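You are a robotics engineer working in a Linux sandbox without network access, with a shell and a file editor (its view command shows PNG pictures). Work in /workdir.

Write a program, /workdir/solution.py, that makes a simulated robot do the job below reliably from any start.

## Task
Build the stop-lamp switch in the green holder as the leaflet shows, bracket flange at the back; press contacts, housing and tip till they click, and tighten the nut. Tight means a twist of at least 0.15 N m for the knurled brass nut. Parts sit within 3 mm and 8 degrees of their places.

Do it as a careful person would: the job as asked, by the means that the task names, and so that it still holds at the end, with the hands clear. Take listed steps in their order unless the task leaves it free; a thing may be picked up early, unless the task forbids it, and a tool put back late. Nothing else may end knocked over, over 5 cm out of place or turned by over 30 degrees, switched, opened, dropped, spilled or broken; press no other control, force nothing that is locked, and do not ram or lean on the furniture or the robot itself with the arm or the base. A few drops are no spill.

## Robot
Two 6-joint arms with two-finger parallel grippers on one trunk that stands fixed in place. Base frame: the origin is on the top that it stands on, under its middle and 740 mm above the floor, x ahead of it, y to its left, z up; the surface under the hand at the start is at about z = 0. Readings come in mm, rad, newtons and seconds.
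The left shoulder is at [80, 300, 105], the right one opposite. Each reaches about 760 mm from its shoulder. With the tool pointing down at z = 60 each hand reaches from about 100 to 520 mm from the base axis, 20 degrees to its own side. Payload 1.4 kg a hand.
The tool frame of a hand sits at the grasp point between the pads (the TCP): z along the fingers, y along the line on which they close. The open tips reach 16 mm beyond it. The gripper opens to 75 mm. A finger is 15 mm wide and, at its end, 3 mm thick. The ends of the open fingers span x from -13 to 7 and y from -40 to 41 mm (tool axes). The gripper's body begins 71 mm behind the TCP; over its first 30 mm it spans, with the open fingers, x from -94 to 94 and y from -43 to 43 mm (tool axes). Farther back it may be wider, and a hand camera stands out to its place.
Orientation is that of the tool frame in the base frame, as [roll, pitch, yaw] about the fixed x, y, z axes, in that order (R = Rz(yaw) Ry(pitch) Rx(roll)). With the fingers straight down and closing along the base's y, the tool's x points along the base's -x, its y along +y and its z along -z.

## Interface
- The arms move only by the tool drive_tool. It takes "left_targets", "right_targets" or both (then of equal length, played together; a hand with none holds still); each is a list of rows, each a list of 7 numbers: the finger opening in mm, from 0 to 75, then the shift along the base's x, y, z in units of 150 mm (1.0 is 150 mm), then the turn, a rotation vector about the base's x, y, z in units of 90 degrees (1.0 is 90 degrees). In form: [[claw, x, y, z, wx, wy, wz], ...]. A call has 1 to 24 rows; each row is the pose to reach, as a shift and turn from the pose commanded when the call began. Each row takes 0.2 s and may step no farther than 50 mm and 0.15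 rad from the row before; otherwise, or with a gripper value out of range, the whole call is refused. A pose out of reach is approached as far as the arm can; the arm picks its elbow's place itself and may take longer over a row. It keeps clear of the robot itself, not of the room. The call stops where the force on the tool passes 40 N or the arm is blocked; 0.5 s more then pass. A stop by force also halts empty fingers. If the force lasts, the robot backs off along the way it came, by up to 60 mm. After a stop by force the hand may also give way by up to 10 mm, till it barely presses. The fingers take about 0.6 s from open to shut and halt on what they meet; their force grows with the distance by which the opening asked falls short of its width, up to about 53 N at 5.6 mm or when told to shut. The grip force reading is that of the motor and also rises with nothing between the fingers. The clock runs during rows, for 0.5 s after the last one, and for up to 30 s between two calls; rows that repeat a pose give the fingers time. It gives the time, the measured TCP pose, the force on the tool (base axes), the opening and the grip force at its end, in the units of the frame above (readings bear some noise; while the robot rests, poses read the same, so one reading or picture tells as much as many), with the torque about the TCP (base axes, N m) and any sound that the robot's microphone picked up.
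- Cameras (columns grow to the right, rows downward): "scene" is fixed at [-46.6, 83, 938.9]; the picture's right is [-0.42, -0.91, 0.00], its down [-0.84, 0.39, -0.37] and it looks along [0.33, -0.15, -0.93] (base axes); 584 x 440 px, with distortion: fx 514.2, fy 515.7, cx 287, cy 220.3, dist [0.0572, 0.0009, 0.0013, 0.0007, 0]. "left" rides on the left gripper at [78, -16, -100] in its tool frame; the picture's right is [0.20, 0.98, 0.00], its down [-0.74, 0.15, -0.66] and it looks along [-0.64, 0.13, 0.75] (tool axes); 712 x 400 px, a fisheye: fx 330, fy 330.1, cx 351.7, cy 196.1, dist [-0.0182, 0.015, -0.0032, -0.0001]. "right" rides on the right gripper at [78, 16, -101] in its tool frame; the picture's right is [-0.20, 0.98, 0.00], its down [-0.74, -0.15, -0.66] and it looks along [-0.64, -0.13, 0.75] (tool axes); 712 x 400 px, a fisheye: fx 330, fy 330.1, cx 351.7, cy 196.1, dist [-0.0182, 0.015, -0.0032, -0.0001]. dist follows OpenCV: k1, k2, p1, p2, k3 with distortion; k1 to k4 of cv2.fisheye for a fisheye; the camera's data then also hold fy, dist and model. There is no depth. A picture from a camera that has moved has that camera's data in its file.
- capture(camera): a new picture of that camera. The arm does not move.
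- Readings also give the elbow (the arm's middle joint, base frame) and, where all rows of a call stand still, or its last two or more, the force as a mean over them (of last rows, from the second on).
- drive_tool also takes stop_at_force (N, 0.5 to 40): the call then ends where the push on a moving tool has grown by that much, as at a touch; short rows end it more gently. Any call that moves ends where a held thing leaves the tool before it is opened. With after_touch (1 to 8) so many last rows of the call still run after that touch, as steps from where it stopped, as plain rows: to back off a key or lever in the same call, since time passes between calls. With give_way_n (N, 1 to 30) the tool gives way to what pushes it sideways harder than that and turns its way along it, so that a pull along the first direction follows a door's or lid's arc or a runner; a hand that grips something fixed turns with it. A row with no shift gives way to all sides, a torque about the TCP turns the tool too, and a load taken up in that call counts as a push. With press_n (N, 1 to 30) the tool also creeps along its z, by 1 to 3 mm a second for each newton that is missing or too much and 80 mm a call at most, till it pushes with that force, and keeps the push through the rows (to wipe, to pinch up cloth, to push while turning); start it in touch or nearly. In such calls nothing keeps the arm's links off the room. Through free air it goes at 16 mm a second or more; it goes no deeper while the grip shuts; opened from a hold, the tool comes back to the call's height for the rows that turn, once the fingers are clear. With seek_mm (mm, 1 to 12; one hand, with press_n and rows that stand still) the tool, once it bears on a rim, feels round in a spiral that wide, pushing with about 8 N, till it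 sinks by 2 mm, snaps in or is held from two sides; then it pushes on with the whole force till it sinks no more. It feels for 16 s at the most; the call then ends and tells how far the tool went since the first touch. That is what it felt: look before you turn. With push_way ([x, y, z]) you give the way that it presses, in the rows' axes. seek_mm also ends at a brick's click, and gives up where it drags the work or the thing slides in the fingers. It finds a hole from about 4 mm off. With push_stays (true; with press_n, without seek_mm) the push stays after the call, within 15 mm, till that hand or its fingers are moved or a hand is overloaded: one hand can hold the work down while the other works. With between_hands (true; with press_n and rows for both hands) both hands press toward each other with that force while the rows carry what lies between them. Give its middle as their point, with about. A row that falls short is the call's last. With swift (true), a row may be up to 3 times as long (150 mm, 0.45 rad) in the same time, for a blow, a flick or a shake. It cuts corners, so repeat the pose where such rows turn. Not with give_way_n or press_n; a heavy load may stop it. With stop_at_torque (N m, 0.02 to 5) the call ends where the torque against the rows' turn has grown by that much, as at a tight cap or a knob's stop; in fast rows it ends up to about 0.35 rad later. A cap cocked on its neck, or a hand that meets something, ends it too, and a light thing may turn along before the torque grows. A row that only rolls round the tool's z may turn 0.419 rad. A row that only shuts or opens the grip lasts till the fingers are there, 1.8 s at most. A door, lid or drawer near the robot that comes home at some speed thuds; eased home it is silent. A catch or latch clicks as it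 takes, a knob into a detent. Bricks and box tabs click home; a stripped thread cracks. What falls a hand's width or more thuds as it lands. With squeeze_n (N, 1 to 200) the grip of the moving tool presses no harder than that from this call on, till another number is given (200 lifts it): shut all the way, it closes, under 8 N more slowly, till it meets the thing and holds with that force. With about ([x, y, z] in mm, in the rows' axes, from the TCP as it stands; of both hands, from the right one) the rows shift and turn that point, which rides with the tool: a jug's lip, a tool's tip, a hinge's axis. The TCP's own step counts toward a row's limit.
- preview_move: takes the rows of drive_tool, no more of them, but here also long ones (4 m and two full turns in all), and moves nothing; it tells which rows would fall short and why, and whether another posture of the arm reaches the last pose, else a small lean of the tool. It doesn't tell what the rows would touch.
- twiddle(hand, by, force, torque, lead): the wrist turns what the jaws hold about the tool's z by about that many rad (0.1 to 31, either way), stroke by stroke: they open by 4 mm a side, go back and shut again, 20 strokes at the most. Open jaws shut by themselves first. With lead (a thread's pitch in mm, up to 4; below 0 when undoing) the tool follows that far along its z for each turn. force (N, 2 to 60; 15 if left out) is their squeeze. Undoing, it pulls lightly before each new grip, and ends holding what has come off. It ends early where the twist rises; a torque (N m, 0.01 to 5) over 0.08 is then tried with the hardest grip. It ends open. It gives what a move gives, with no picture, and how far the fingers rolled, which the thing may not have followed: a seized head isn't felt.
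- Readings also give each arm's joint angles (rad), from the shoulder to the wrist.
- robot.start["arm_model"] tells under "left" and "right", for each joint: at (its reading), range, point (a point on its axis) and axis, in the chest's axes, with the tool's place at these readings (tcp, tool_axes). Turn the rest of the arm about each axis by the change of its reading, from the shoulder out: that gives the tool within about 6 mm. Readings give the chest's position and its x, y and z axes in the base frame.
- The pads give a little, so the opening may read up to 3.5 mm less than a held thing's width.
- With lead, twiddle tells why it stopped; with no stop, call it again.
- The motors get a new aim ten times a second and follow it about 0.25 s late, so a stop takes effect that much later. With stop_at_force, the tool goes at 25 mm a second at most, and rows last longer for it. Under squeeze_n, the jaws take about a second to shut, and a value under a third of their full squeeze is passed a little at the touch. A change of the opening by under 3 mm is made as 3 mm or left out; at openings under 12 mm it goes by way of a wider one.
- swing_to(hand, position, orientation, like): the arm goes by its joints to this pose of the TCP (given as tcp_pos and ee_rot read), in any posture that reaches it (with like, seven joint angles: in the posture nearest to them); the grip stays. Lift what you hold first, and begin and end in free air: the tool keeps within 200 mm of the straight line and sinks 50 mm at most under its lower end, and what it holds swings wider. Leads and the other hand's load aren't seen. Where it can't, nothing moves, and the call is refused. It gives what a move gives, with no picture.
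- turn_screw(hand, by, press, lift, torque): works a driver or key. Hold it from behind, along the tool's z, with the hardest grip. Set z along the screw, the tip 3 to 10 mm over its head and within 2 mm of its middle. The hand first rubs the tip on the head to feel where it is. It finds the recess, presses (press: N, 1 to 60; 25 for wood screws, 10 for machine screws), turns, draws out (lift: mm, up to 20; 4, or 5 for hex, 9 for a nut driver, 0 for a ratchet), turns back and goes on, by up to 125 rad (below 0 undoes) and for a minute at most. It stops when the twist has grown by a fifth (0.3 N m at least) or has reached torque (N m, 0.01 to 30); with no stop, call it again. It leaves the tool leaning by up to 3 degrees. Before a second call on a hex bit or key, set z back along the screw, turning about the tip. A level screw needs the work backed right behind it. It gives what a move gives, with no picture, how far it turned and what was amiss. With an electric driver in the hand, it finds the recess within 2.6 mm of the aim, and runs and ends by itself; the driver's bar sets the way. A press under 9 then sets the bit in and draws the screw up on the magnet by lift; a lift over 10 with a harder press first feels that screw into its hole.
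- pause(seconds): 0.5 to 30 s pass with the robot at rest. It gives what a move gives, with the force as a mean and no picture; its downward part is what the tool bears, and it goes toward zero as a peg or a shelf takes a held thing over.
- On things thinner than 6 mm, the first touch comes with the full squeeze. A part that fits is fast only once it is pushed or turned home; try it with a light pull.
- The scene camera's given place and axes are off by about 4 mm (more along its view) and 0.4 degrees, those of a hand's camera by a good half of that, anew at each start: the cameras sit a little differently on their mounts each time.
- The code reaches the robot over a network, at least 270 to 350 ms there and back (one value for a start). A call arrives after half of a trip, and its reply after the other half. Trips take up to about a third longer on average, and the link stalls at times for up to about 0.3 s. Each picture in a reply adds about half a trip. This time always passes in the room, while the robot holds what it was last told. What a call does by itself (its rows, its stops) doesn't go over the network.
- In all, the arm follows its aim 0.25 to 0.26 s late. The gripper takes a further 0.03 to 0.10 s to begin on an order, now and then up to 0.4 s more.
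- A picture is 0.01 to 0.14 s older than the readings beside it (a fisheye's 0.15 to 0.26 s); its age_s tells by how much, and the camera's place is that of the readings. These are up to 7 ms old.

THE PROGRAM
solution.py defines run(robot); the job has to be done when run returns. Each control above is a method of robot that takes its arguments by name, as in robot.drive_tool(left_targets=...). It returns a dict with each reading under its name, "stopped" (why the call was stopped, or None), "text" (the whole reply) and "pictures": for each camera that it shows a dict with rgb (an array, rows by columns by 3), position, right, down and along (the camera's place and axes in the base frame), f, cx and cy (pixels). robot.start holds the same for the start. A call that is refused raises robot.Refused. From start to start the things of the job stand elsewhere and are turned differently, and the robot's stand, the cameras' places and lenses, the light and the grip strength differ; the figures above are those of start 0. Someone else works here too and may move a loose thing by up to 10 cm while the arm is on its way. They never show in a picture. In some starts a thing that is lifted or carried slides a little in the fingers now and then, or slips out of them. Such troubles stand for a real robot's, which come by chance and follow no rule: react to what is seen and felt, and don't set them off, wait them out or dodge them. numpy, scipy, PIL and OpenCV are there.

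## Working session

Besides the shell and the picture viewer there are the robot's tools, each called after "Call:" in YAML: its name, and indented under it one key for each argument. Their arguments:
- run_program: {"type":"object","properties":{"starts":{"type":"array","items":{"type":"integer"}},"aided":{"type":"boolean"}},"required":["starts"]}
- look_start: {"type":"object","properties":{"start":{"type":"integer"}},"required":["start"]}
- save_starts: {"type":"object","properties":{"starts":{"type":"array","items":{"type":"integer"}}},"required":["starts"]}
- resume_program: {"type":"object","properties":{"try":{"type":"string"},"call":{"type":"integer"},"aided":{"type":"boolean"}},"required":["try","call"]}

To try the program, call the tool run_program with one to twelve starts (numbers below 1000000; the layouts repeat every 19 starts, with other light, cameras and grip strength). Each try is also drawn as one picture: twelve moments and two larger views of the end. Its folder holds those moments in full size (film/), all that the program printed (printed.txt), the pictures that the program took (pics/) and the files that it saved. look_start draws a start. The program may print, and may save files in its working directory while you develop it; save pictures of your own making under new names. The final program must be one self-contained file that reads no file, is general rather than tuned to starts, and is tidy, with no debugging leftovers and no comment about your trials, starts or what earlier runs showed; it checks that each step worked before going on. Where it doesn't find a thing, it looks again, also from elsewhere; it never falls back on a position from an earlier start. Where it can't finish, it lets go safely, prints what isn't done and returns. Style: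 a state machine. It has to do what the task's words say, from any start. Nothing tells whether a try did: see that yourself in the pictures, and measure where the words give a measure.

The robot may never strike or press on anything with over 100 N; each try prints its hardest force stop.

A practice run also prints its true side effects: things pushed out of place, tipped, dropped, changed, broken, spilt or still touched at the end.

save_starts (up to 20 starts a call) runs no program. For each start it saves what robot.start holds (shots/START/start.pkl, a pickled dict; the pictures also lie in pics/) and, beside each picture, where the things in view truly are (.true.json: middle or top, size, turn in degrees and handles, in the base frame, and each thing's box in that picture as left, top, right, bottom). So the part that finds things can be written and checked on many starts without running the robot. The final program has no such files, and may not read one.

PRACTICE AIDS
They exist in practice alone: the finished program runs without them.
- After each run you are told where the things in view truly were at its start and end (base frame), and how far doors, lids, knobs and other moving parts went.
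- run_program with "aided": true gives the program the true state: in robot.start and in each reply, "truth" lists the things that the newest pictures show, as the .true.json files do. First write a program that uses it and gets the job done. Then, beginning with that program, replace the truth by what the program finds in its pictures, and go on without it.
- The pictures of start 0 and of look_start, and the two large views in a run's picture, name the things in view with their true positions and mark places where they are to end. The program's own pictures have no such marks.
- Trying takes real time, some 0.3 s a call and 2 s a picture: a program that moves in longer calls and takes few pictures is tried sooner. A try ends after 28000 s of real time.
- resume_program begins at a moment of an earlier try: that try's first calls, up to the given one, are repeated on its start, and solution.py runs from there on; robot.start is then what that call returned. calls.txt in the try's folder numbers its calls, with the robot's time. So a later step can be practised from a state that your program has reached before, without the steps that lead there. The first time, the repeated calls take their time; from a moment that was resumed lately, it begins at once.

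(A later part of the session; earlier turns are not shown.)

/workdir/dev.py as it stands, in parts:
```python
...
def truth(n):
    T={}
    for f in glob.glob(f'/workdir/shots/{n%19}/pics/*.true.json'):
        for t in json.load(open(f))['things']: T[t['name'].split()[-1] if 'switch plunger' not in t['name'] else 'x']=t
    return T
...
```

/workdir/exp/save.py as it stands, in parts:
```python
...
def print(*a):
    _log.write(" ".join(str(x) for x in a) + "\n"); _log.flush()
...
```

```bash
cd /workdir; cat dev.py; cat exp/devtail.py; cat lg
```

```text
import glob,pickle,json,sys,time
for f in sorted(glob.glob('/workdir/src/*.py'))+['/workdir/exp/devtail.py']: exec(compile(open(f).read(),f,'exec'))
from tools import grid
Dev.logname='/dev/stdout';Dev.snaps=False
def note(*a): print(*a)
def truth(n):
    T={}
    for f in glob.glob(f'/workdir/shots/{n%19}/pics/*.true.json'):
        for t in json.load(open(f))['things']: T[t['name'].split()[-1] if 'switch plunger' not in t['name'] else 'x']=t
    return T
def trace(*a): pass
def traces(path):
    f=open(path,'rb');L=[]
    while True:
        try: L.append(pickle.load(f))
        except EOFError: return L
def plot(series,w=1200,h=190,step=5):
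    im=np.full((h,w,3),255,np.uint8);lo=min(np.min(s) for s,_ in series);hi=max(np.max(s) for s,_ in series)
    Y=lambda v:h-6-(v-lo)/(hi-lo+1e-9)*(h-12)
    for g in np.arange(np.ceil(lo/step)*step,hi,step): cv2.line(im,(0,int(Y(g))),(w,int(Y(g))),(200,200,200) if g else (120,120,120),1)
    for s,c in series:
        P=np.int32(np.c_[np.linspace(6,w-6,len(s)),Y(np.array(s))]*8);cv2.polylines(im,[P],False,c,1,cv2.LINE_AA,3)
        for p in P: cv2.circle(im,tuple(map(int,p)),14,c,-1,cv2.LINE_AA,3)
    im[-1]=0;return im
def bundle(make, p0, obs, free_pose=(0.6,0.01), it=6, reaches=(3,2.5,2,1.6,1.6,1.6), sd=1.0):
    """obs: list of (views, place, others); fits params of make(params)->Shape (same point count not needed)."""
    p=np.array(p0,float); places=[o[1] for o in obs]
    for reach in reaches:
        S=make(p); rows=[];rhs=[];n=len(p);N=n+6*len(obs)
        D=[]
        for k in range(n):
            q=p.copy();q[k]+=0.01;D.append(make(q))
        ag=[]
        for j,(views,_,others) in enumerate(obs):
            T=places[j]
            for v in views:
                eye=carry(inverse(T),v.eye);P,Tn=S.edges(eye)
                dP=[]
                for Sk in D:
                    Pk=Sk.edges(eye)[0]
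                    if len(Pk)!=len(P): Pk=Pk[cKDTree(Pk).query(P)[1]];dd=(Pk-P)/0.01;dd[np.linalg.norm(dd,axis=1)>2]=0
                    else: dd=(Pk-P)/0.01
                    dP.append(dd)
                keep=~S.hides(P,eye)&v.shows(v.project(carry(T,P)))&~v.hidden(carry(T,P),others)
                if keep.sum()<4: continue
                w,off,wt,sl,cl=edge_terms(v,T,P[keep],Tn[keep],reach)
                R=np.zeros((len(w),N))
                for k in range(n): R[:,k]=((dP[k][keep]@T[:3,:3].T)*sl).sum(1)
                R[:,n+6*j:n+6*j+6]=np.c_[sl,np.cross(w-T[:3,3],sl)]
                s=np.sqrt(wt)/0.6;rows.append(R*s[:,None]);rhs.append(off*s);ag.append(np.mean(cl*(np.abs(off)<.8)))
        A=np.vstack(rows);b=np.concatenate(rhs);H=A.T@A;g=A.T@b
        H[:n,:n]+=np.eye(n)/sd**2;g[:n]-=(p-p0)/sd**2
        for j in range(len(obs)):
            F=free_pose if isinstance(free_pose,np.ndarray) else stiffness(*free_pose);s=slice(n+6*j,n+6*j+6);H[s,s]+=F;g[s]-=F@gap(places[j],obs[j][1])
        x=np.linalg.solve(H,g);p=p+x[:n];places=[nudged(T,x[n+6*j:n+6*j+6]) for j,T in enumerate(places)]
    print('params',p.round(2),'\n    sd',np.sqrt(np.diag(np.linalg.inv(H))[:n]).round(2),'agree %.2f'%np.mean(ag))
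    return p,places
class Stub:
    start=None; Refused=Exception
def fingers_on(v,fing,c,half,size=450):
    im=overlay(v,[],c,half*v.scale_at(c),size)[:size].copy(); sc=size/(2*half*v.scale_at(c)); o=v.project(c)-half*v.scale_at(c)
    for s,T in fing:
        for u in (v.project(carry(T,s.points))-o)*sc: cv2.circle(im,(int(u[0]*8),int(u[1]*8)),9,(0,255,255),-1,cv2.LINE_AA,3)
    return im
from PIL import Image
def pic(path):
    d=json.load(open(path.replace('.png','.json'))); d['rgb']=np.array(Image.open(path).convert('RGB')); return View(d)
def assembled(job,name):
    """marks all steps before name as done"""
    while job.step.name!=name:
        job.bench.put(job.step.name,job.step.kind.shape,job.seat()); job.done.append(job.todo.pop(0).name)
    job.bench.shunned=[];job.bench.ruled_out=[]
    return job


# ---- development tail (not part of the final program)
import pickle, os, sys, time, io, traceback
np.set_printoptions(precision=2, suppress=True, linewidth=200)
_log = None
class Dev: moves = []; calls = 0; n = 0; state = ""; job = None; stop = None; ck = 0; snaps = True; truth = None
def note(*a):
    global _log
    if _log is None: _log = open(Dev.logname if hasattr(Dev, "logname") else "log.txt", "a")
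    if Dev.moves: m, Dev.moves = Dev.moves, []; note("moves", " ".join(m))
    _log.write(f"[{Dev.calls}] " + " ".join(str(x) for x in a) + "\n"); _log.flush()
def moved(place, part, force):
    Dev.moves.append("%.0f:%.1f,%.1f,%.1f" % (place[2, 3], *(part[:3, 3] - place[:3, 3])) + ("(%.0fN)" % force[2] if abs(force[2]) > 3 else ""))
def show(g): return "(" + " ".join("%.1f" % v for v in g[:3]) + " | " + " ".join("%.1f" % v for v in g[3:] / DEG) + ")"
def show_pose(bench, p):
    q = inverse(bench.holder) @ p
    return "<%.1f %.1f %.1f t%.0f y%.0f>" % (*q[:3, 3], np.arccos(np.clip(q[2, 2], -1, 1)) / DEG, heading(q[:3, 0]) / DEG)
def show_hold(bench, h):
    t = h.tool
    return "{%s %s c%.1f lean%.0f cl%.0f w%.0f o%.0f d%.1f tip%s}" % (h.arm.side, show_pose(bench, h.place), h.cost, np.arccos(min(1, -t[2, 2])) / DEG, heading(t[:3, 1]) / DEG, h.grip.width, h.opening, h.drop, carry(h.grip.pose, TIP * Z).round(1))
def overlay(view, things, centre, half, size=300, others=()):
    sc = size / (2 * half); c = view.project(centre); x0, y0 = c - half
    M = np.array([[sc, 0, -x0 * sc], [0, sc, -y0 * sc]])
    o = cv2.warpAffine(view.rgb[..., ::-1], M, (size, size), flags=cv2.INTER_CUBIC); raw = o.copy()
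    for s, t in things:
        p, _ = view.seen_edges(s, t, others)
        for u in view.project(carry(t, p)) @ M[:, :2].T + M[:, 2]: cv2.circle(o, (int(u[0] * 8), int(u[1] * 8)), 7, (0, 0, 255), -1, cv2.LINE_AA, 3)
    return np.vstack([raw, o])
def view_data(v):
    return dict(rgb=v.rgb, f=v.focal[0], fy=v.focal[1], cx=v.middle[0], cy=v.middle[1], dist=v.dist, model="fisheye" if v.fisheye else "x",
                position=v.pose[:3, 3], right=v.pose[:3, 0], down=v.pose[:3, 1], along=v.pose[:3, 2])
def snap(job, views, things):
    if not Dev.snaps: return
    os.makedirs("snap", exist_ok=True); shape, place = things[0]
    c = carry(place, np.vstack(shape.corners)); mid = (c.min(0) + c.max(0)) / 2; r = max(14, 0.75 * norm(np.ptp(c, axis=0)))
    others = [t for t in job.bench.near(mid, 90) if t[0] is not shape or norm(t[1][:3, 3] - place[:3, 3]) > 8]
    name = "snap/%04d_%s_%s" % (Dev.calls, job.step.name.replace(" ", ""), Dev.state)
    cv2.imwrite(name + ".jpg", np.hstack([overlay(v, things, mid, r * v.scale_at(mid), others=others) for v in views]), [1, 90])
    dump(dict(views=views, things=dict(job.bench.things), part=things[0], held=dict(job.bench.held)), name + ".pkl")
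def _registry():
    g = globals(); reg = {}
    for k, v in list(g.items()):
        if isinstance(v, Shape) or (isinstance(v, type) and v.__module__ == Shape.__module__): reg[k] = v
    for k, K in KINDS.items():
        reg["kind " + k] = K; reg.setdefault("shape " + k, K.shape)
    for s in STEPS: reg["step " + s.name] = s
    return reg
class _P(pickle.Pickler):
    def __init__(s, f, arms=True): super().__init__(f); s.ids = {id(v): k for k, v in reversed(_registry().items())}; s.arms = arms
    def persistent_id(s, o):
        if isinstance(o, Proxy): return "robot"
        if isinstance(o, Arm) and not s.arms: return "none"
        if isinstance(o, View): return ("view", view_data(o), {k: v for k, v in o.__dict__.items() if k not in ("tints", "rgb", "blind")})
        return s.ids.get(id(o))
class _U(pickle.Unpickler):
    def persistent_load(s, k):
        if k == "robot": return s.robot
        if k == "none": return None
        if isinstance(k, tuple):
            v = View(k[1]); v.__dict__.update(k[2]); return v
        return s.reg[k]
def dump(o, path, arms=False):
    with open(path, "wb") as f: _P(f, arms).dump(o)
def load(path, robot=None):
    u = _U(open(path, "rb")); u.robot = robot; u.reg = _registry(); return u.load()
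def trace(arm, batch):
    with open("trace.pkl", "ab") as f: pickle.dump(dict(call=Dev.calls, side=arm.side, state=Dev.state, before=arm.command, batch=np.array(batch), read=arm.read, way=arm.way, reply={k: v for k, v in arm.reply.items() if k != "pictures"}), f)
def _setstate(s, d):
    for k, v in (d[1] if isinstance(d, tuple) else d).items(): setattr(s, k, v)
Hold.__setstate__ = _setstate; Site.tips_to = None
class Done(BaseException): pass
def checkpoint(job, state):
    Dev.state = state.__name__; Dev.job = job
    name = job.todo[0].name.replace(" ", "") if job.todo else "end"
    if Dev.state in ("find", "insert", "recover", "give_up", "park", "survey", "put_down", "tighten", "audit", "let_fall"): note("==", Dev.state, name, "t=%.0f cpu=%.0f mem=%.0f" % (job.bench.right.reply["t"], time.process_time(), __import__("resource").getrusage(0).ru_maxrss / 1024))
    if Dev.snaps and Dev.state not in ("run_down", "tick_off", "next_part", "release"):
        os.makedirs("ck", exist_ok=True)
        dump(dict(job=job, state=Dev.state, calls=Dev.calls), "ck/%04d_%s_%s.pkl" % (Dev.calls, name, Dev.state), True)
    if Dev.stop and Dev.stop(name, Dev.state): raise Done()
class Proxy:
    def __init__(s, robot): s.r, s.start, s.Refused = robot, robot.start, robot.Refused
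    def __getattr__(s, k):
        f = getattr(s.r, k)
        def call(**kw):
            Dev.calls += 1
            r = f(**kw)
            if r.get("stopped"): note("STOPPED", k, r["stopped"])
            extra = {a: b for a, b in r.items() if not a.startswith(("left_", "right_", "chest", "right joints", "left joints")) and a not in ("t", "text", "pictures", "stopped", "truth", "taken", "stops so far", "head pan, tilt")}
            if extra: note("EXTRA", k, extra)
            return r
        return call
def run(robot):
    cfg = {}; os.makedirs("ck", exist_ok=True)
    exec(open("/workdir/exp/cfg.py").read(), globals(), cfg)
    Dev.stop = cfg.get("stop"); p = Proxy(robot)
    try:
        if "arm_model" not in robot.start or robot.start["t"] > 0:
            d = load(cfg["resume"], p); job = d["job"]; Dev.calls = d["calls"]
            if "hook" in cfg: cfg["hook"](job)
            for a in (job.bench.right, job.bench.left): a.__dict__.setdefault("sounds", "")
            job.run(getattr(job, cfg.get("state") or d["state"]))
        else:
            job = Job(p)
            if "patch" in cfg: cfg["patch"](job)
            job.run()
    except Done: pass
    except Exception:
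        note(traceback.format_exc()); print(traceback.format_exc()[-900:])
#!/bin/bash
# lg RUN [start]: log of a run
cat /workdir/runs/$1_start${2:-*}/log.txt | cut -c1-${W:-330}
```

```bash
cd /workdir; W=260 ./lg 028 44 | grep -v EXTRA | sed -n 355,452p | cut -c1-260
```

```text
[642] sight 0.86 True (-0.2 -0.2 2.2 | -0.1 -0.1 -0.6)
[643] take 14.3 (-0.5 -0.2 -1.3 | -0.2 0.4 0.1)
[644] register right 4 0.71 901 (0.1 -0.7 1.6 | 0.1 -0.2 0.2)
[644] sight 0.88 True (-0.0 -0.2 1.7 | -0.1 -0.3 -0.1)
[645] take 1.0 (0.2 -0.5 0.1 | 0.0 -0.1 -0.1)
[646] register right 4 0.7 821 (0.2 -0.2 0.6 | 0.1 -0.2 0.2)
[646] sight 0.86 True (0.4 -0.4 0.9 | -0.1 -0.3 0.3)
[647] take 0.0 (-0.3 -0.4 -0.2 | -0.2 0.1 0.1)
[648] shut 25.1 26 34.9
[650] weigh 1 0.97 0.92 157 (-0.4 -0.1 0.1 | 0.4 -0.2 0.3) 25.1
[650] carry {right <-136.9 24.1 10.7 t50 y140> c8.5 lean27 cl-130 w26 o35 d0.0 tip[16.   0.  -6.5]}
[650] == put_down bracket t=1294 cpu=222 mem=456
[653] SCATTER drop bracket <-151.3 -8.6 49.3 t42 y126>
[653] TROUBLE put_down test drop
[653] == recover bracket t=1300 cpu=222 mem=456
[655] == audit bracket t=1304 cpu=222 mem=456
[660] check bracket 0.32 0.0 193 (-0.5 -0.1 -0.6 | -0.6 5.6 -1.4) <-0.1 -0.8 59.5 t6 y1>
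[660] check bracket 0.26 0.0 282 (-0.4 -1.0 1.4 | -0.3 4.4 -1.5) <-0.1 -1.7 61.4 t4 y1>
[660] == find bracket t=1314 cpu=223 mem=456
[662] locate bracket 1 [(0.51, '<-135.4 4.1 13.0 t90 y90>')]
[666] inspect bracket 0.49 <-135.1 4.4 13.0 t90 y91>
[668] register right 1 0.85 416 (-2.6 0.0 0.4 | -0.2 -0.2 -0.0)
[668] locate bracket 0 []
[670] locate bracket 1 [(0.5, '<-135.0 3.6 13.0 t90 y91>')]
[672] register right 1 0.82 1018 (-0.3 2.5 -0.5 | -0.4 -0.1 -0.5)
[672] locate bracket 1 [(0.55, '<-135.1 4.0 13.0 t90 y92>')]
[675] locate bracket 1 [(0.52, '<-135.3 3.4 13.0 t90 y91>')]
[677] locate bracket 0 []
[680] locate bracket 0 []
[682] register right 2 0.86 379 (0.3 -0.8 2.2 | 0.5 -0.4 -0.3)
[682] locate bracket 0 []
[684] locate bracket 1 [(0.3, '<207.2 -220.3 13.0 t90 y-87>')]
[686] locate bracket 0 []
[688] locate bracket 1 [(0.5, '<-135.4 3.2 13.0 t90 y90>')]
[690] register right 4 0.74 294 (-0.5 -0.8 2.1 | -0.0 0.0 -0.2)
[690] locate bracket 0 []
[692] locate bracket 0 []
[694] locate bracket 1 [(0.47, '<-135.7 4.6 13.0 t90 y90>')]
[696] locate bracket 0 []
[698] locate bracket 0 []
[700] register left 1 0.79 769 (-1.5 -2.2 0.5 | 0.2 -0.2 0.3)
[700] locate bracket 1 [(0.51, '<-134.5 3.2 13.0 t90 y91>')]
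[700] way 26.1 213648 420 {right <-135.1 4.4 13.0 t90 y91> c0.1 lean7 cl90 w32 o41 d0.0 tip[2.  3.4 1.2]} {right <63.7 -127.2 13.0 t90 y0> c5.1 lean7 cl0 w32 o37 d0.0 tip[2.  3.4 1.2]} {right <63.7 -127.2 13.0 t90 y0> c1.4 lean30 cl0 w32 o41 d0.0 tip[ 2.   3.7
[703] register right 4 0.75 899 (2.0 1.3 -1.1 | -0.2 -0.2 -0.4)
[703] sight 0.54 True (0.2 -0.0 0.1 | -0.2 -0.1 -0.3)
[704] take 15.1 (-0.4 -0.2 1.2 | 0.1 -0.0 0.1)
[705] sight 0.51 True (0.3 -0.2 0.0 | 0.1 0.4 -0.1)
[706] take 1.0 (-0.7 0.7 0.2 | -0.2 0.2 0.1)
[707] sight 0.5 True (0.0 -0.4 0.2 | 0.1 0.1 -0.0)
[708] take 0.0 (-0.3 0.4 0.1 | -0.1 -0.0 -0.1)
[714] moves 7:-0.3,0.2,-0.7 5:-0.3,0.4,0.2 4:-0.3,0.3,-0.2 3:-0.5,0.2,0.6 2:-0.5,0.7,1.0(7N) 1:-0.5,1.0,2.0(11N)
[714] ground 2.0471725400158682 [ 2.1 -0.9 11.4]
[719] shut 31.2 32 35.8
[721] weigh 1 0.69 0.55 172 (0.8 -0.3 0.4 | -0.6 2.0 -0.8) 31.0
[721] carry {right <63.7 -127.2 13.0 t90 y0> c5.1 lean7 cl0 w32 o37 d0.0 tip[2.  3.4 1.2]}
[721] == put_down bracket t=1460 cpu=255 mem=456
[723] weigh 1 0.67 0.53 173 (-0.0 -0.0 -0.0 | 0.1 0.1 0.0) 31.0
[730] moves 19:-0.1,1.0,-1.1 17:-0.4,0.6,-1.0 16:-0.5,0.4,-0.1 15:-0.8,-0.4,0.2 14:-1.0,0.2,0.8(7N)
[730] == find bracket t=1481 cpu=255 mem=456
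[730] way 20.9 195208 43 {right <63.7 -127.2 13.0 t90 y0> c1.4 lean30 cl0 w32 o41 d0.0 tip[ 2.   3.7 -0.6]} {right <-135.0 29.1 14.4 t51 y117> c10.8 lean28 cl116 w32 o41 d0.0 tip[ 2.   3.7 -0.6]} {right <-138.3 25.2 7.8 t34 y140> c7.7 lean41 cl-130 w26 o35 d0.
[732] register right 1 0.85 622 (1.1 -0.1 2.4 | 0.4 -0.2 0.2)
[732] sight 0.7 True (1.4 -0.7 0.1 | -0.5 -0.1 -0.4)
[733] take 16.5 (-0.6 0.1 0.5 | -0.1 0.0 -0.1)
[734] sight 0.67 True (0.0 -0.1 0.2 | -0.1 0.3 -0.1)
[735] take 1.0 (-0.3 -1.1 0.4 | -0.1 -0.0 -0.1)
[736] sight 0.68 True (-0.2 0.1 0.1 | -0.0 0.2 0.1)
[737] take 0.0 (-0.3 -0.1 0.5 | -0.2 -0.0 0.2)
[744] moves 8:0.1,1.1,0.8 7:0.4,1.0,1.3 6:0.4,0.7,0.9 5:0.5,1.5,1.4 3:0.1,0.7,0.9 2:0.2,1.2,2.1(4N) 1:0.3,0.5,2.9(4N)
[744] ground 1.6945073369934214 [-3.  -0.3  3.7]
[753] shut 31.2 32 35.3
[755] weigh 1 0.66 0.81 146 (0.2 -0.1 0.2 | 0.4 -2.3 0.1) 31.1
[755] carry {right <-135.0 29.1 14.4 t51 y117> c10.8 lean28 cl116 w32 o41 d0.0 tip[ 2.   3.7 -0.6]}
[755] == put_down bracket t=1527 cpu=266 mem=456
[758] weigh 1 0.72 0.47 144 (0.1 -0.3 0.1 | -0.2 -0.7 0.1) 31.1
[764] moves 20:-1.0,-0.1,-1.5 18:-0.7,1.9,0.2 17:-0.5,1.4,0.4(4N) 16:-0.7,2.2,1.6(4N)
[764] == find bracket t=1548 cpu=266 mem=456
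[766] locate bracket 1 [(0.84, '<-138.9 26.0 7.8 t34 y141>')]
[768] register right 1 0.82 392 (-0.7 1.4 -1.8 | -0.4 -0.2 -0.0)
[770] inspect bracket 0.72 <-139.0 26.5 7.8 t34 y142>
[770] way 8.6 36900 42 {right <-139.0 26.5 7.8 t34 y142> c7.5 lean41 cl-128 w26 o35 d0.0 tip[19.9  0.   0.2]} {right <0.4 -0.7 60.1 t0 y3> c1.0 lean8 cl92 w26 o31 d1.5 tip[19.9  0.   0.2]}
[772] sight 0.86 True (0.1 -1.5 2.0 | -0.2 -0.0 -1.5)
[773] take 9.4 (0.5 0.3 1.1 | 0.2 -0.1 -0.1)
[774] sight 0.89 True (-0.2 -0.1 1.9 | 0.1 0.1 -0.2)
[775] take 1.0 (-0.1 0.4 0.0 | 0.2 0.0 -0.1)
[776] sight 0.85 True (-0.2 0.4 2.0 | 0.2 0.3 0.1)
[777] take 0.0 (-0.3 0.2 0.5 | -0.0 -0.1 0.2)
[784] moves 10:-1.0,0.7,0.3 9:-1.5,0.6,0.5 8:-1.0,0.7,0.5 6:-1.4,0.8,0.7 5:-1.0,1.3,1.4 4:-1.0,0.3,0.8(7N) 3:-1.5,0.6,2.1(10N)
[784] ground 0.9002794458326164 [ 2.7 -3.1 10. ]
[787] shut 0.0 26 26.4
[787] TROUBLE grasp the fingers didn't close on it as planned
[787] == recover bracket t=1597 cpu=274 mem=456
[789] == audit bracket t=1602 cpu=274 mem=456
[794] check bracket 0.29 0.0 259 (0.2 0.6 -1.0 | -1.0 -2.7 0.1) <0.6 -0.1 59.0 t3 y3>
[794] check bracket 0.25 0.0 309 (0.2 1.5 1.3 | -2.8 -1.6 1.1) <0.5 0.8 61.3 t3 y4>
[794] == find bracket t=1614 cpu=275 mem=456
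[797] locate bracket 1 [(0.84, '<-140.5 26.0 7.8 t34 y141>')]
[799] register right 1 0.78 668 (-0.7 1.8 -1.2 | -0.5 -0.1 -0.2)
[799] locate bracket 1 [(0.63, '<-140.1 26.4 7.8 t34 y141>')]
```

```bash
cd /workdir; W=300 ./lg 028 48 | grep -v EXTRA | sed -n 285,342p; W=300 ./lg 028 44 | grep -v EXTRA | sed -n 205,262p
```

```text
[535] check housing 0.75 0.93 523 (-0.4 0.2 0.3 | 0.1 -0.5 -0.1) <0.1 -0.3 25.3 t1 y-0>
[535] == find bracket t=906 cpu=88 mem=308
[535] way 11.1 36168 49 {right <-0.8 -88.3 7.8 t34 y-69> c0.0 lean4 cl21 w26 o35 d0.0 tip[18.2  0.  -6.6]} {right <-174.4 15.7 7.8 t34 y100> c5.0 lean4 cl-170 w26 o31 d0.0 tip[18.2  0.  -6.6]} {right <-174.4 15.7 7.8 t34 y100> c5.0 lean41 cl-170 w26 o35 d0.0 tip[19.9  0.   0.2]} {right <-0.3 -0.3 60
[537] register right 4 0.77 439 (1.9 0.4 1.6 | 0.2 0.0 0.1)
[537] sight 0.87 True (-0.2 -0.2 0.3 | 0.0 0.2 0.2)
[539] take 12.3 (-0.5 -0.3 -0.4 | -0.2 0.2 -0.4)
[540] sight 0.81 True (0.0 0.1 0.3 | 0.0 0.3 -0.3)
[541] take 1.0 (-0.2 -0.2 0.1 | -0.1 0.1 -0.0)
[542] sight 0.79 True (0.0 -0.1 0.2 | -0.2 0.1 -0.2)
[544] take 0.0 (-0.1 -0.5 -0.6 | 0.2 -0.3 -0.1)
[545] shut 25.1 26 31.8
[547] weigh 1 0.99 0.92 169 (1.6 -0.1 0.1 | 1.1 3.8 0.9) 25.1
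[547] carry {right <-174.4 15.7 7.8 t34 y100> c5.0 lean4 cl-170 w26 o31 d0.0 tip[18.2  0.  -6.6]}
[547] == put_down bracket t=929 cpu=92 mem=308
[550] SCATTER drop bracket <-21.4 -68.3 142.7 t30 y-55>
[550] TROUBLE put_down test drop
[550] == recover bracket t=936 cpu=92 mem=308
[552] == audit bracket t=939 cpu=92 mem=308
[559] check bracket 0.29 0.0 253 (-1.9 -0.1 0.6 | -0.5 2.6 -1.3) <-2.1 -0.4 60.8 t3 y1>
[559] check bracket 0.25 0.0 328 (-1.8 -1.0 4.7 | 0.3 1.7 0.6) <-2.0 -1.3 64.9 t2 y3>
[559] == find bracket t=958 cpu=93 mem=308
[561] locate bracket 1 [(0.69, '<-20.2 -66.0 7.8 t34 y-55>')]
[565] inspect bracket 0.76 <-20.3 -66.3 7.8 t34 y-54>
[565] way 12.4 36213 71 {right <-20.3 -66.3 7.8 t34 y-54> c0.0 lean4 cl35 w26 o35 d0.0 tip[18.2  0.  -6.6]} {right <-182.6 18.7 7.8 t34 y40> c5.0 lean4 cl130 w26 o31 d0.0 tip[18.2  0.  -6.6]} {right <-182.6 18.7 7.8 t34 y40> c6.3 lean41 cl130 w26 o35 d0.0 tip[19.9  0.   0.2]} {right <-0.3 -0.3 60.2 
[567] sight 0.88 True (-0.1 0.3 0.5 | 0.0 0.2 -0.3)
[568] take 12.3 (0.1 0.1 -0.4 | -0.2 -0.0 0.3)
[569] register right 4 0.7 490 (-0.3 -0.8 1.0 | 0.0 -0.1 0.1)
[569] sight 0.84 True (0.0 -0.1 0.5 | -0.1 0.2 -0.3)
[570] take 1.0 (-0.3 0.2 -0.1 | -0.1 -0.0 -0.0)
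[571] register right 4 0.71 485 (-0.2 -0.5 0.5 | 0.1 -0.3 -0.2)
[571] sight 0.79 True (-0.1 -0.2 0.5 | -0.2 0.0 -0.1)
[573] take 0.0 (-0.1 -0.2 -0.1 | -0.1 -0.3 -0.1)
[581] moves 6:0.4,0.5,1.0 5:0.2,0.2,-0.3 4:0.7,1.3,0.3 3:0.4,1.7,0.3 2:0.6,1.7,0.6 0:-0.4,1.6,0.5(5N) -1:-0.4,1.6,1.4(8N) -2:-0.5,1.3,2.2(11N)
[581] ground -0.19133824036303082 [-2.5 -2.5 10.6]
[585] shut 25.1 26 35.5
[587] weigh 1 1.0 0.68 171 (1.0 -0.1 -0.0 | 0.6 0.1 0.2) 25.1
[587] carry {right <-182.6 18.7 7.8 t34 y40> c5.0 lean4 cl130 w26 o31 d0.0 tip[18.2  0.  -6.6]}
[587] == put_down bracket t=1007 cpu=101 mem=308
[589] weigh 1 0.98 0.64 173 (-0.3 -0.0 0.4 | -0.7 -0.2 -0.6) 25.1
[595] moves 14:1.0,-0.7,-0.0 12:0.0,-0.4,-0.2 11:0.0,-0.4,1.0 9:-0.3,0.1,1.5(7N)
[595] == find bracket t=1025 cpu=101 mem=308
[595] way 6.8 619 18 {right <-182.6 18.7 7.8 t34 y40> c5.7 lean41 cl130 w26 o35 d0.0 tip[19.9  0.   0.2]} {right <-0.3 -0.3 60.2 t0 y2> c1.1 lean8 cl92 w26 o31 d1.5 tip[19.9  0.   0.2]}
[597] register right 4 0.53 1238 (1.8 -1.2 2.1 | -0.3 0.6 -0.0)
[597] sight 0.85 False (0.5 2.2 4.6 | 0.4 0.2 -0.8)
[598] take 9.4 (-0.3 -0.6 1.5 | 0.3 0.2 0.0)
[599] register right 4 0.47 1133 (0.1 -1.3 0.0 | 0.2 -0.4 0.1)
[599] sight 0.62 False (0.3 -0.7 0.7 | 0.6 -0.1 -0.2)
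[600] take 1.0 (-0.4 -0.3 -0.2 | -0.5 0.2 0.1)
[601] register right 4 0.72 1133 (0.5 -0.4 2.9 | -0.9 -0.3 0.3)
[601] sight 0.6 True (0.6 -1.5 2.0 | -0.2 -0.1 0.5)
[602] take 0.0 (-0.0 -0.4 -0.6 | 0.1 0.3 0.2)
[612] moves 10:-0.7,-0.5,-0.6 9:-0.6,-0.9,-0.1 8:0.2,-1.5,-1.0 7:-0.0,-1.0,-0.6 5:0.2,-1.0,0.0 4:-0.9,-0.9,0.3(10N) 3:-0.4,-1.2,1.1(17N) 2:-0.3,-1.9,1.1(18N) 1:-0.1,-2.4,1.4(18N) -1:-0.4,-2.5,2.2(25N)
[612] ground -2.473525833762446 [ -6.5 -12.   25.2]
[619] shut 0.0 26 6.8
[619] TROUBLE grasp the fingers didn't close on it as planned
[619] == recover bracket t=1062 cpu=104 mem=308
[621] == audit bracket t=1067 cpu=104 mem=308
[625] check bracket 0.21 0.0 122 (-0.1 0.1 -1.3 | 0.6 -0.4 -1.7) <-0.4 -0.2 59.0 t1 y1>
[379] host base 0.8 350 (-0.1 -0.3 -0.1 | 0.3 -0.2 -0.1)
[379] weigh 2 0.8 0.49 72 (0.7 0.0 -1.7 | 0.3 -2.5 0.0) 7.3
[380] moves 48:0.5,0.6,1.5
[380] == insert spring t=706 cpu=76 mem=282
[383] moves 43:-0.2,-0.3,-0.9
[383] host base 0.8 309 (-0.0 0.1 -0.1 | 0.1 -0.1 -0.1)
[383] weigh 2 0.9 0.8 66 (0.1 0.2 0.3 | 0.3 1.7 0.1) 7.3
[391] moves 40:0.8,-0.5,0.6 39:0.1,0.1,-0.6 38:0.1,-0.7,-0.4 37:0.6,-1.0,-0.0 36:0.8,-0.7,0.2 35:0.1,-0.7,0.2 34:-0.0,-0.7,0.5(5N) 34:-0.4,-0.3,1.2(8N)
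[391] sunk to (-0.4 -0.3 5.7 | -0.0 0.2 0.1)
[395] check spring 0.64 0.6 107 (0.5 -0.2 -0.6 | 0.5 -0.6 0.0) <0.1 0.2 28.6 t1 y-0>
[395] == find slider t=724 cpu=77 mem=282
[395] way inf 279957 403
[395] TROUBLE plan no grip fits
[395] == recover slider t=724 cpu=102 mem=456
[397] == audit slider t=754 cpu=102 mem=456
[404] check spring 0.68 0.55 117 (0.4 0.3 0.1 | -0.1 -0.4 0.0) <-0.1 0.7 29.3 t0 y-0>
[404] == find slider t=771 cpu=104 mem=456
[407] locate slider 2 [(0.82, '<-193.1 101.1 0.0 t0 y67>'), (0.17, '<10.3 -60.1 -0.0 t0 y71>')]
[414] register right 1 0.85 620 (-1.6 1.6 -0.1 | -0.6 -0.1 -0.1)
[414] inspect slider 0.86 <-192.7 106.0 0.0 t0 y68>
[414] way inf 280017 403
[414] TROUBLE plan no grip fits
[414] == recover slider t=799 cpu=131 mem=456
[416] == audit slider t=828 cpu=131 mem=456
[420] check spring 0.79 0.6 116 (0.3 -0.2 -0.1 | 0.3 0.3 0.0) <-0.2 0.2 29.0 t0 y-0>
[420] == find slider t=833 cpu=132 mem=456
[422] locate slider 1 [(0.87, '<-192.9 103.9 0.0 t0 y69>')]
[426] inspect slider 0.82 <-192.5 105.9 0.0 t0 y68>
[426] way inf 279981 403
[426] TROUBLE plan no grip fits
[426] == recover slider t=845 cpu=159 mem=456
[428] == audit slider t=875 cpu=159 mem=456
[430] register right 1 0.86 1307 (-0.1 2.2 0.7 | -0.2 0.1 0.1)
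[433] check spring 0.64 0.59 115 (0.6 -0.3 -0.7 | 0.5 0.3 0.0) <0.1 0.1 28.4 t1 y-0>
[433] == find slider t=889 cpu=159 mem=456
[436] locate slider 1 [(0.89, '<-192.8 103.8 0.0 t0 y69>')]
[440] register right 1 0.83 655 (-1.5 1.7 -0.1 | -0.5 -0.1 -0.2)
[440] inspect slider 0.83 <-192.7 106.2 0.0 t0 y68>
[440] way inf 280041 403
[440] TROUBLE plan no grip fits
[440] == recover slider t=905 cpu=186 mem=456
[442] == audit slider t=933 cpu=186 mem=456
[446] register right 1 0.88 1059 (-1.8 1.5 -0.2 | -0.1 -0.6 -0.1)
[446] check spring 0.78 0.65 119 (0.4 0.0 -0.6 | -0.2 -0.1 0.0) <-0.0 0.4 28.5 t0 y-0>
[446] == find slider t=940 cpu=186 mem=456
[448] locate slider 1 [(0.87, '<-192.9 103.9 0.0 t0 y68>')]
[452] inspect slider 0.83 <-193.3 106.3 0.0 t0 y68>
[452] way 5.9 534 76 {right <-193.3 106.3 0.0 t0 y68> c3.2 lean30 cl68 w15 o24 d0.0 tip[0.  1.6 6.7]} {right <-0.6 0.4 38.5 t0 y-90> c2.7 lean30 cl-91 w15 o20 d1.0 tip[0.  1.6 6.7]}
[454] sight 0.9 False (-1.0 -2.2 1.2 | 0.1 0.3 -0.0)
[456] take 16.4 (0.1 0.5 -0.2 | 0.3 -0.2 0.1)
[457] sight 0.83 False (-0.1 0.3 1.1 | 0.0 0.1 -0.2)
[458] take 1.0 (0.0 -0.5 -0.6 | -0.1 0.1 -0.0)
[459] sight 0.81 False (-0.3 -0.1 0.6 | -0.1 -0.0 0.3)
[460] take 0.0 (0.0 -0.2 -0.6 | -0.1 0.1 0.2)
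[464] moves 5:0.8,-0.3,-0.1 4:0.9,-0.5,0.6 3:-0.4,-0.5,1.6(4N) 2:-0.7,-0.5,2.4(5N)
[464] ground 2.004951397625778 [-0.4 -3.4  5. ]
[469] shut 14.7 15 31.6
[471] weigh 1 0.95 1.0 127 (0.9 -0.1 0.5 | 0.2 -1.5 0.1) 14.7
```

```bash
cd /workdir; W=200 ./lg 028 44 | grep "locate slider\|sight.*slider" | head -5; ls runs/028_start44/ck | grep slider | head -30; python3 - <<'E'
from dev import *
for n in range(19):
    T=truth(n)
    print(n,' '.join('%s(%d,%d)'%(k[:4],*np.round(t['centre'][:2] if 'centre' in t else t.get('top')[:2])) for k,t in T.items() if k in('holder','slider','base','spring','tip','nut','washer','bracket','housing','plunger')))
E
```

```text
[68] locate slider 6 [(np.float64(0.9), '<-190.7 103.5 0.0 t0 y69>'), (np.float64(0.35), '<14.0 -61.3 -0.0 t0 y21>'), (np.float64(0.35), '<10.4 -62.7 -0.0 t0 y41>')]
[407] locate slider 2 [(0.82, '<-193.1 101.1 0.0 t0 y67>'), (0.17, '<10.3 -60.1 -0.0 t0 y71>')]
[422] locate slider 1 [(0.87, '<-192.9 103.9 0.0 t0 y69>')]
[436] locate slider 1 [(0.89, '<-192.8 103.8 0.0 t0 y69>')]
[448] locate slider 1 [(0.87, '<-192.9 103.9 0.0 t0 y68>')]
0395_slider_find.pkl
0395_slider_plan.pkl
0395_slider_recover.pkl
0397_slider_audit.pkl
0404_slider_find.pkl
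0414_slider_plan.pkl
0414_slider_recover.pkl
0416_slider_audit.pkl
0420_slider_find.pkl
0426_slider_plan.pkl
0426_slider_recover.pkl
0428_slider_audit.pkl
0433_slider_find.pkl
0440_slider_plan.pkl
0440_slider_recover.pkl
0442_slider_audit.pkl
0446_slider_find.pkl
0452_slider_plan.pkl
0452_slider_take.pkl
0468_slider_grasp.pkl
0471_slider_align.pkl
0471_slider_carry.pkl
0474_slider_recover.pkl
0476_slider_audit.pkl
0481_slider_find.pkl
0488_slider_plan.pkl
0488_slider_take.pkl
0509_slider_grasp.pkl
0512_slider_align.pkl
0512_slider_carry.pkl
0 base(326,42) spri(312,-24) slid(349,-142) plun(297,-14) brac(216,-108) wash(265,-223) hous(300,-320) nut(157,-307) tip(428,-273)
1 base(363,-43) spri(358,44) slid(410,160) plun(309,-36) brac(106,-115) wash(270,-228) hous(247,-88) nut(326,-176) tip(317,-325)
2 base(392,-111) spri(425,156) slid(355,-7) plun(351,110) brac(211,-85) wash(267,-226) hous(260,-80) nut(333,-313) tip(154,-129)
3 base(186,-186) spri(255,-49) slid(213,143) plun(409,-145) brac(321,13) wash(261,-227) hous(390,104) nut(314,-338) tip(334,101)
4 base(259,-76) spri(449,103) slid(339,132) plun(318,-292) brac(157,-112) wash(263,-247) hous(274,-378) nut(350,-153) tip(375,8)
5 base(337,-140) spri(325,17) slid(308,-311) plun(331,-229) brac(240,-131) wash(261,-213) hous(192,2) nut(378,-209) tip(385,-381)
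6 base(345,119) spri(279,172) slid(76,24) plun(173,-118) brac(96,-122) wash(213,-247) hous(323,-260) nut(278,-139) tip(267,-296)
7 base(137,34) spri(370,-63) slid(363,79) plun(247,180) brac(165,-180) wash(264,-210) hous(246,-88) nut(332,-282) tip(340,12)
8 base(381,-145) spri(161,40) slid(238,-59) plun(277,-165) brac(128,-170) wash(263,-246) hous(313,-315) nut(164,-72) tip(330,-257)
9 base(243,171) spri(325,124) slid(177,44) plun(331,-12) brac(285,-192) wash(263,-247) hous(159,-251) nut(416,-218) tip(346,70)
10 base(137,-133) slid(149,71) plun(405,-180) brac(319,-175) wash(263,-247) hous(170,-219) nut(228,-126) tip(334,-249)
11 base(179,-35) spri(414,-33) slid(177,38) plun(376,64) brac(118,-135) wash(263,-247) hous(346,-16) nut(407,-72) tip(354,-215)
12 base(412,-338) spri(354,-29) slid(321,-331) plun(231,70) brac(187,-355) wash(266,-323) hous(200,-88) nut(368,-225) tip(324,-67)
13 base(370,87) spri(192,-129) slid(289,144) plun(300,-49) brac(276,-321) wash(266,-222) hous(243,-92) nut(155,-100) tip(194,48)
14 base(196,-19) spri(311,-238) slid(368,-140) plun(222,-242) brac(266,-135) wash(270,-228) hous(365,-252) nut(386,9) tip(332,-170)
15 base(322,72) spri(281,-27) slid(276,-119) plun(188,-45) brac(250,-350) wash(255,-215) hous(361,-6) nut(322,-384) tip(177,-168)
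16 base(215,-68) spri(375,-129) slid(367,161) plun(182,-196) brac(156,-122) wash(263,-247) hous(360,-338) nut(333,-165) tip(346,-231)
17 base(74,91) spri(193,-121) slid(325,88) plun(254,107) brac(103,-116) wash(210,-213) hous(302,-8) nut(252,-348) tip(316,-138)
18 base(181,17) spri(328,25) slid(215,-53) plun(420,-226) brac(100,-88) wash(263,-247) hous(337,-345) nut(358,-218) tip(343,73)
```

```bash
cd /workdir; W=330 ./lg 028 55 | grep -v EXTRA | sed -n 36,120p; ls runs/028_start55 runs/028_start55/film
```

```text
[81] weigh 1 0.86 0.88 261 (-0.3 -0.0 -0.4 | -0.2 0.5 0.2) 33.0
[81] carry {right <0.0 0.0 11.0 t0 y0> c1.8 lean23 cl90 w34 o39 d0.0 tip[ 1.7  0.  15.5]}
[84] SCATTER drop base <-118.9 117.7 56.0 t6 y92>
[84] TROUBLE align test drop
[84] == recover base t=177 cpu=52 mem=292
[86] == audit base t=180 cpu=52 mem=292
[91] check base 0.06 0.0 510 (-0.0 0.4 -0.6 | -0.2 -0.2 -0.3) <-0.0 0.4 10.4 t0 y-0>
[91] check base 0.22 0.0 589 (-0.7 -0.8 12.5 | 1.0 -0.9 -0.4) <-0.7 -0.8 23.5 t1 y-0>
[91] == find base t=189 cpu=53 mem=292
[93] register right 1 0.79 450 (-0.6 1.4 -1.7 | -0.5 -0.1 -0.1)
[93] locate base 7 [(0.87, '<-119.6 66.0 23.6 t144 y-111>'), (0.4, '<-79.2 302.3 6.0 t60 y-158>'), (0.39, '<83.8 304.4 6.0 t60 y-55>')]
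[97] register right 1 0.82 1265 (-0.8 2.2 -2.2 | -0.6 -0.2 -0.2)
[97] inspect base 0.8 <-119.2 66.5 23.6 t144 y-111>
[97] way 27.7 77938 104 {right <-119.2 66.5 23.6 t144 y-111> c0.7 lean21 cl-111 w28 o37 d0.0 tip[ 0.  -0.4 22.1]} {right <-147.6 50.1 27.0 t162 y60> c10.1 lean24 cl60 w28 o37 d3.3 tip[ 0.  -0.4 22.1]} {right <-142.8 58.5 21.6 t137 y-120> c2.8 lean40 cl150 w34 o43 d0.0 tip[-4.6  0.  17.3]} {right <-148.9 60.2 9.9 t73 y100> c9.3 l
[99] sight 0.88 True (-0.3 -0.6 1.0 | 0.3 0.2 0.1)
[100] take 32.8 (0.2 -0.7 0.4 | 0.2 -0.1 0.1)
[101] sight 0.84 True (-0.1 -0.1 1.0 | 0.0 0.0 -0.1)
[102] take 1.0 (0.3 0.6 0.1 | 0.0 0.1 -0.3)
[103] sight 0.78 True (-0.1 -0.9 0.8 | -0.0 0.0 0.1)
[106] take 0.0 (-0.3 0.3 -0.5 | 0.1 -0.1 0.0)
[109] moves 4:-1.3,-1.1,0.1(6N) 3:-1.3,-1.5,0.6(9N) 2:-0.9,-1.6,1.9(13N)
[109] ground 1.432552499977426 [ 1.5  1.7 13.2]
[112] shut 27.4 28.1 33.4
[114] weigh 1 0.67 0.63 173 (-0.4 0.1 0.6 | 0.6 0.9 0.1) 27.4
[114] carry {right <-147.6 50.1 27.0 t162 y60> c10.1 lean24 cl60 w28 o37 d3.3 tip[ 0.  -0.4 22.1]}
[114] == put_down base t=243 cpu=68 mem=336
[117] weigh 1 0.77 0.64 173 (-0.3 -0.1 0.4 | -0.4 -0.0 -0.2) 27.4
[122] moves 33:-1.1,-0.8,-0.6 31:0.0,-0.7,-0.3 30:-0.6,-0.8,0.4
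[122] == find base t=263 cpu=68 mem=336
[125] locate base 7 [(0.69, '<-140.7 59.0 21.6 t137 y60>'), (0.47, '<-70.5 346.6 23.6 t144 y-116>'), (0.25, '<-159.7 -39.3 28.0 t180 y54>')]
[129] inspect base 0.79 <-140.2 59.2 21.6 t137 y61>
[129] way 16.6 59999 243 {right <-140.2 59.2 21.6 t137 y-119> c2.5 lean40 cl150 w34 o43 d0.0 tip[-4.6  0.  17.3]} {right <-148.9 60.2 9.9 t73 y100> c9.3 lean25 cl-170 w34 o43 d0.0 tip[-4.6  0.  17.3]} {right <-149.2 61.9 6.0 t60 y100> c4.2 lean45 cl-170 w34 o43 d0.0 tip[ 0.1  0.  14.9]} {right <0.0 0.0 11.0 t0 y0> c0.5 lean15 cl
[131] sight 0.31 True (0.1 0.0 0.7 | -0.5 0.1 -1.0)
[133] take 29.4 (-0.7 -0.0 0.4 | -0.0 -0.1 0.0)
[134] sight 0.29 True (0.1 0.6 0.7 | 0.2 0.2 0.5)
[136] take 1.0 (0.5 -0.7 -0.8 | -0.8 -0.2 -0.0)
[137] sight 0.34 True (0.1 0.3 1.4 | 0.2 0.2 0.0)
[138] take 0.0 (0.0 -0.1 0.1 | -0.1 -0.1 0.0)
[140] moves 4:-0.3,-0.2,1.5(14N) 3:-0.1,-0.4,2.3(18N)
[140] ground 0.801129494224952 [-2.3 -9.  17.9]
[148] TROUBLE take the fingers can't get down beside it
[148] == recover base t=321 cpu=85 mem=336
[150] == audit base t=327 cpu=85 mem=336
[154] check base 0.71 0.0 82 (-2.4 0.6 -6.3 | -1.5 -4.9 -0.3) <-2.4 0.6 4.7 t5 y-0>
[154] check base 0.21 0.08 584 (1.3 0.3 13.5 | 1.5 0.7 1.1) <1.3 0.3 24.5 t2 y1>
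[154] == find base t=332 cpu=86 mem=336
[156] locate base 6 [(0.68, '<-140.5 58.8 21.6 t137 y60>'), (0.21, '<144.9 101.9 6.0 t60 y170>'), (0.21, '<-163.7 -36.8 -0.0 t0 y54>')]
[160] inspect base 0.77 <-140.1 59.3 21.6 t137 y61>
[160] way 19.1 60099 411 {right <-140.1 59.3 21.6 t137 y-119> c5.0 lean40 cl150 w34 o43 d0.0 tip[-4.6  0.  17.3]} {right <-148.9 60.2 9.9 t73 y100> c9.2 lean25 cl-170 w34 o43 d0.0 tip[-4.6  0.  17.3]} {right <-149.2 61.9 6.0 t60 y100> c4.3 lean45 cl-170 w34 o43 d0.0 tip[ 0.1  0.  14.9]} {right <0.0 0.0 11.0 t0 y0> c0.5 lean15 cl
[162] sight 0.33 True (0.1 0.3 0.7 | -0.4 0.2 -1.1)
[163] take 29.4 (-0.6 -1.1 0.1 | 0.4 0.0 0.1)
[164] sight 0.28 True (0.2 0.4 0.6 | -0.1 -0.0 -0.2)
[165] take 1.0 (-0.2 0.8 0.3 | 0.1 0.2 -0.1)
[166] sight 0.35 True (-0.1 0.1 1.5 | 0.5 0.2 0.1)
[168] take 0.0 (0.4 -0.0 0.2 | -0.0 -0.1 0.0)
[172] moves 4:-0.5,-0.6,0.9(18N) 2:-0.9,-0.7,1.0(18N) 1:-0.2,-1.1,1.2(21N) 0:-0.4,-1.1,2.1(22N)
[172] ground -1.6174672883366714 [ -3.9 -11.8  22.2]
[180] shut 33.0 34 37.4
[182] weigh 1 0.58 0.11 241 (0.8 -0.2 0.5 | -1.3 1.8 -1.0) 33.0
[182] carry {right <-148.9 60.2 9.9 t73 y100> c9.2 lean25 cl-170 w34 o43 d0.0 tip[-4.6  0.  17.3]}
[182] == put_down base t=394 cpu=104 mem=336
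[184] weigh 1 0.51 0.9 243 (0.2 0.1 -0.1 | -0.5 0.5 -0.3) 33.0
[184] weigh 1 0.83 0.88 247 (3.3 0.1 -4.9 | 0.6 -1.3 0.5) 33.0
[190] moves 16:-0.9,-3.1,1.4 14:-0.7,-0.4,0.6 13:0.5,-0.3,0.3 12:-0.2,-2.1,1.2(5N)
[190] == find base t=412 cpu=104 mem=336
[192] locate base 6 [(0.78, '<-149.5 59.0 6.0 t60 y100>'), (0.24, '<-157.6 -41.0 23.6 t144 y-128>'), (0.22, '<144.8 102.0 6.0 t60 y169>')]
[196] inspect base 0.76 <-149.7 59.8 6.0 t60 y101>
[196] way 4.3 280 5 {right <-149.7 59.8 6.0 t60 y101> c3.8 lean45 cl-169 w34 o43 d0.0 tip[ 0.1  0.  14.9]} {right <0.0 0.0 11.0 t0 y0> c0.5 lean15 cl90 w34 o39 d0.0 tip[ 0.1  0.  14.9]}
[198] sight 0.8 True (-0.2 -0.4 0.6 | -0.3 -0.2 -1.5)
[202] take 21.2 (-0.4 -0.3 -1.3 | -0.4 0.3 -0.1)
[203] register right 4 0.68 683 (1.0 -0.8 0.1 | 0.1 0.1 0.1)
[203] sight 0.78 True (0.4 -0.4 0.7 | -0.1 -0.2 -0.4)
[204] take 1.0 (-0.1 0.7 0.7 | 0.1 -0.3 0.1)
[205] register right 4 0.67 668 (0.8 -0.3 1.2 | 0.1 0.1 -0.1)
[205] sight 0.7 True (-0.1 0.0 0.9 | -0.7 0.2 -0.4)
[206] take 0.0 (-0.2 -0.2 0.3 | 0.0 0.1 0.2)
[212] moves 10:0.1,-0.9,-0.3 9:-0.6,-0.4,0.4 8:-0.8,-0.8,-0.1 7:0.3,-0.7,0.4 5:-0.5,-0.8,1.0(8N) 4:-1.4,-0.7,2.0(14N)
[212] ground 1.7603700803172764 [ 2.1 -5.9 13.7]
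[223] shut 4.2 34 34.3
[223] TROUBLE grasp the fingers didn't close on it as planned
[223] == recover base t=471 cpu=114 mem=336
[225] TROUBLE recover the right forearm leant on something, up to 17 N
[225] == recover base t=477 cpu=114 mem=336
[226] TROUBLE recover the right forearm leant on something, up to 18 N
[226] == recover base t=478 cpu=114 mem=336
runs/028_start55:
calls.txt
ck
film
film.png
log.txt
pics
printed.txt
snap
solution.py
trace.pkl

runs/028_start55/film:
00_0s.png
01_20s.png
02_41s.png
03_69s.png
04_95s.png
05_120s.png
06_173s.png
07_220s.png
08_279s.png
09_352s.png
10_415s.png
11_489s.png
```

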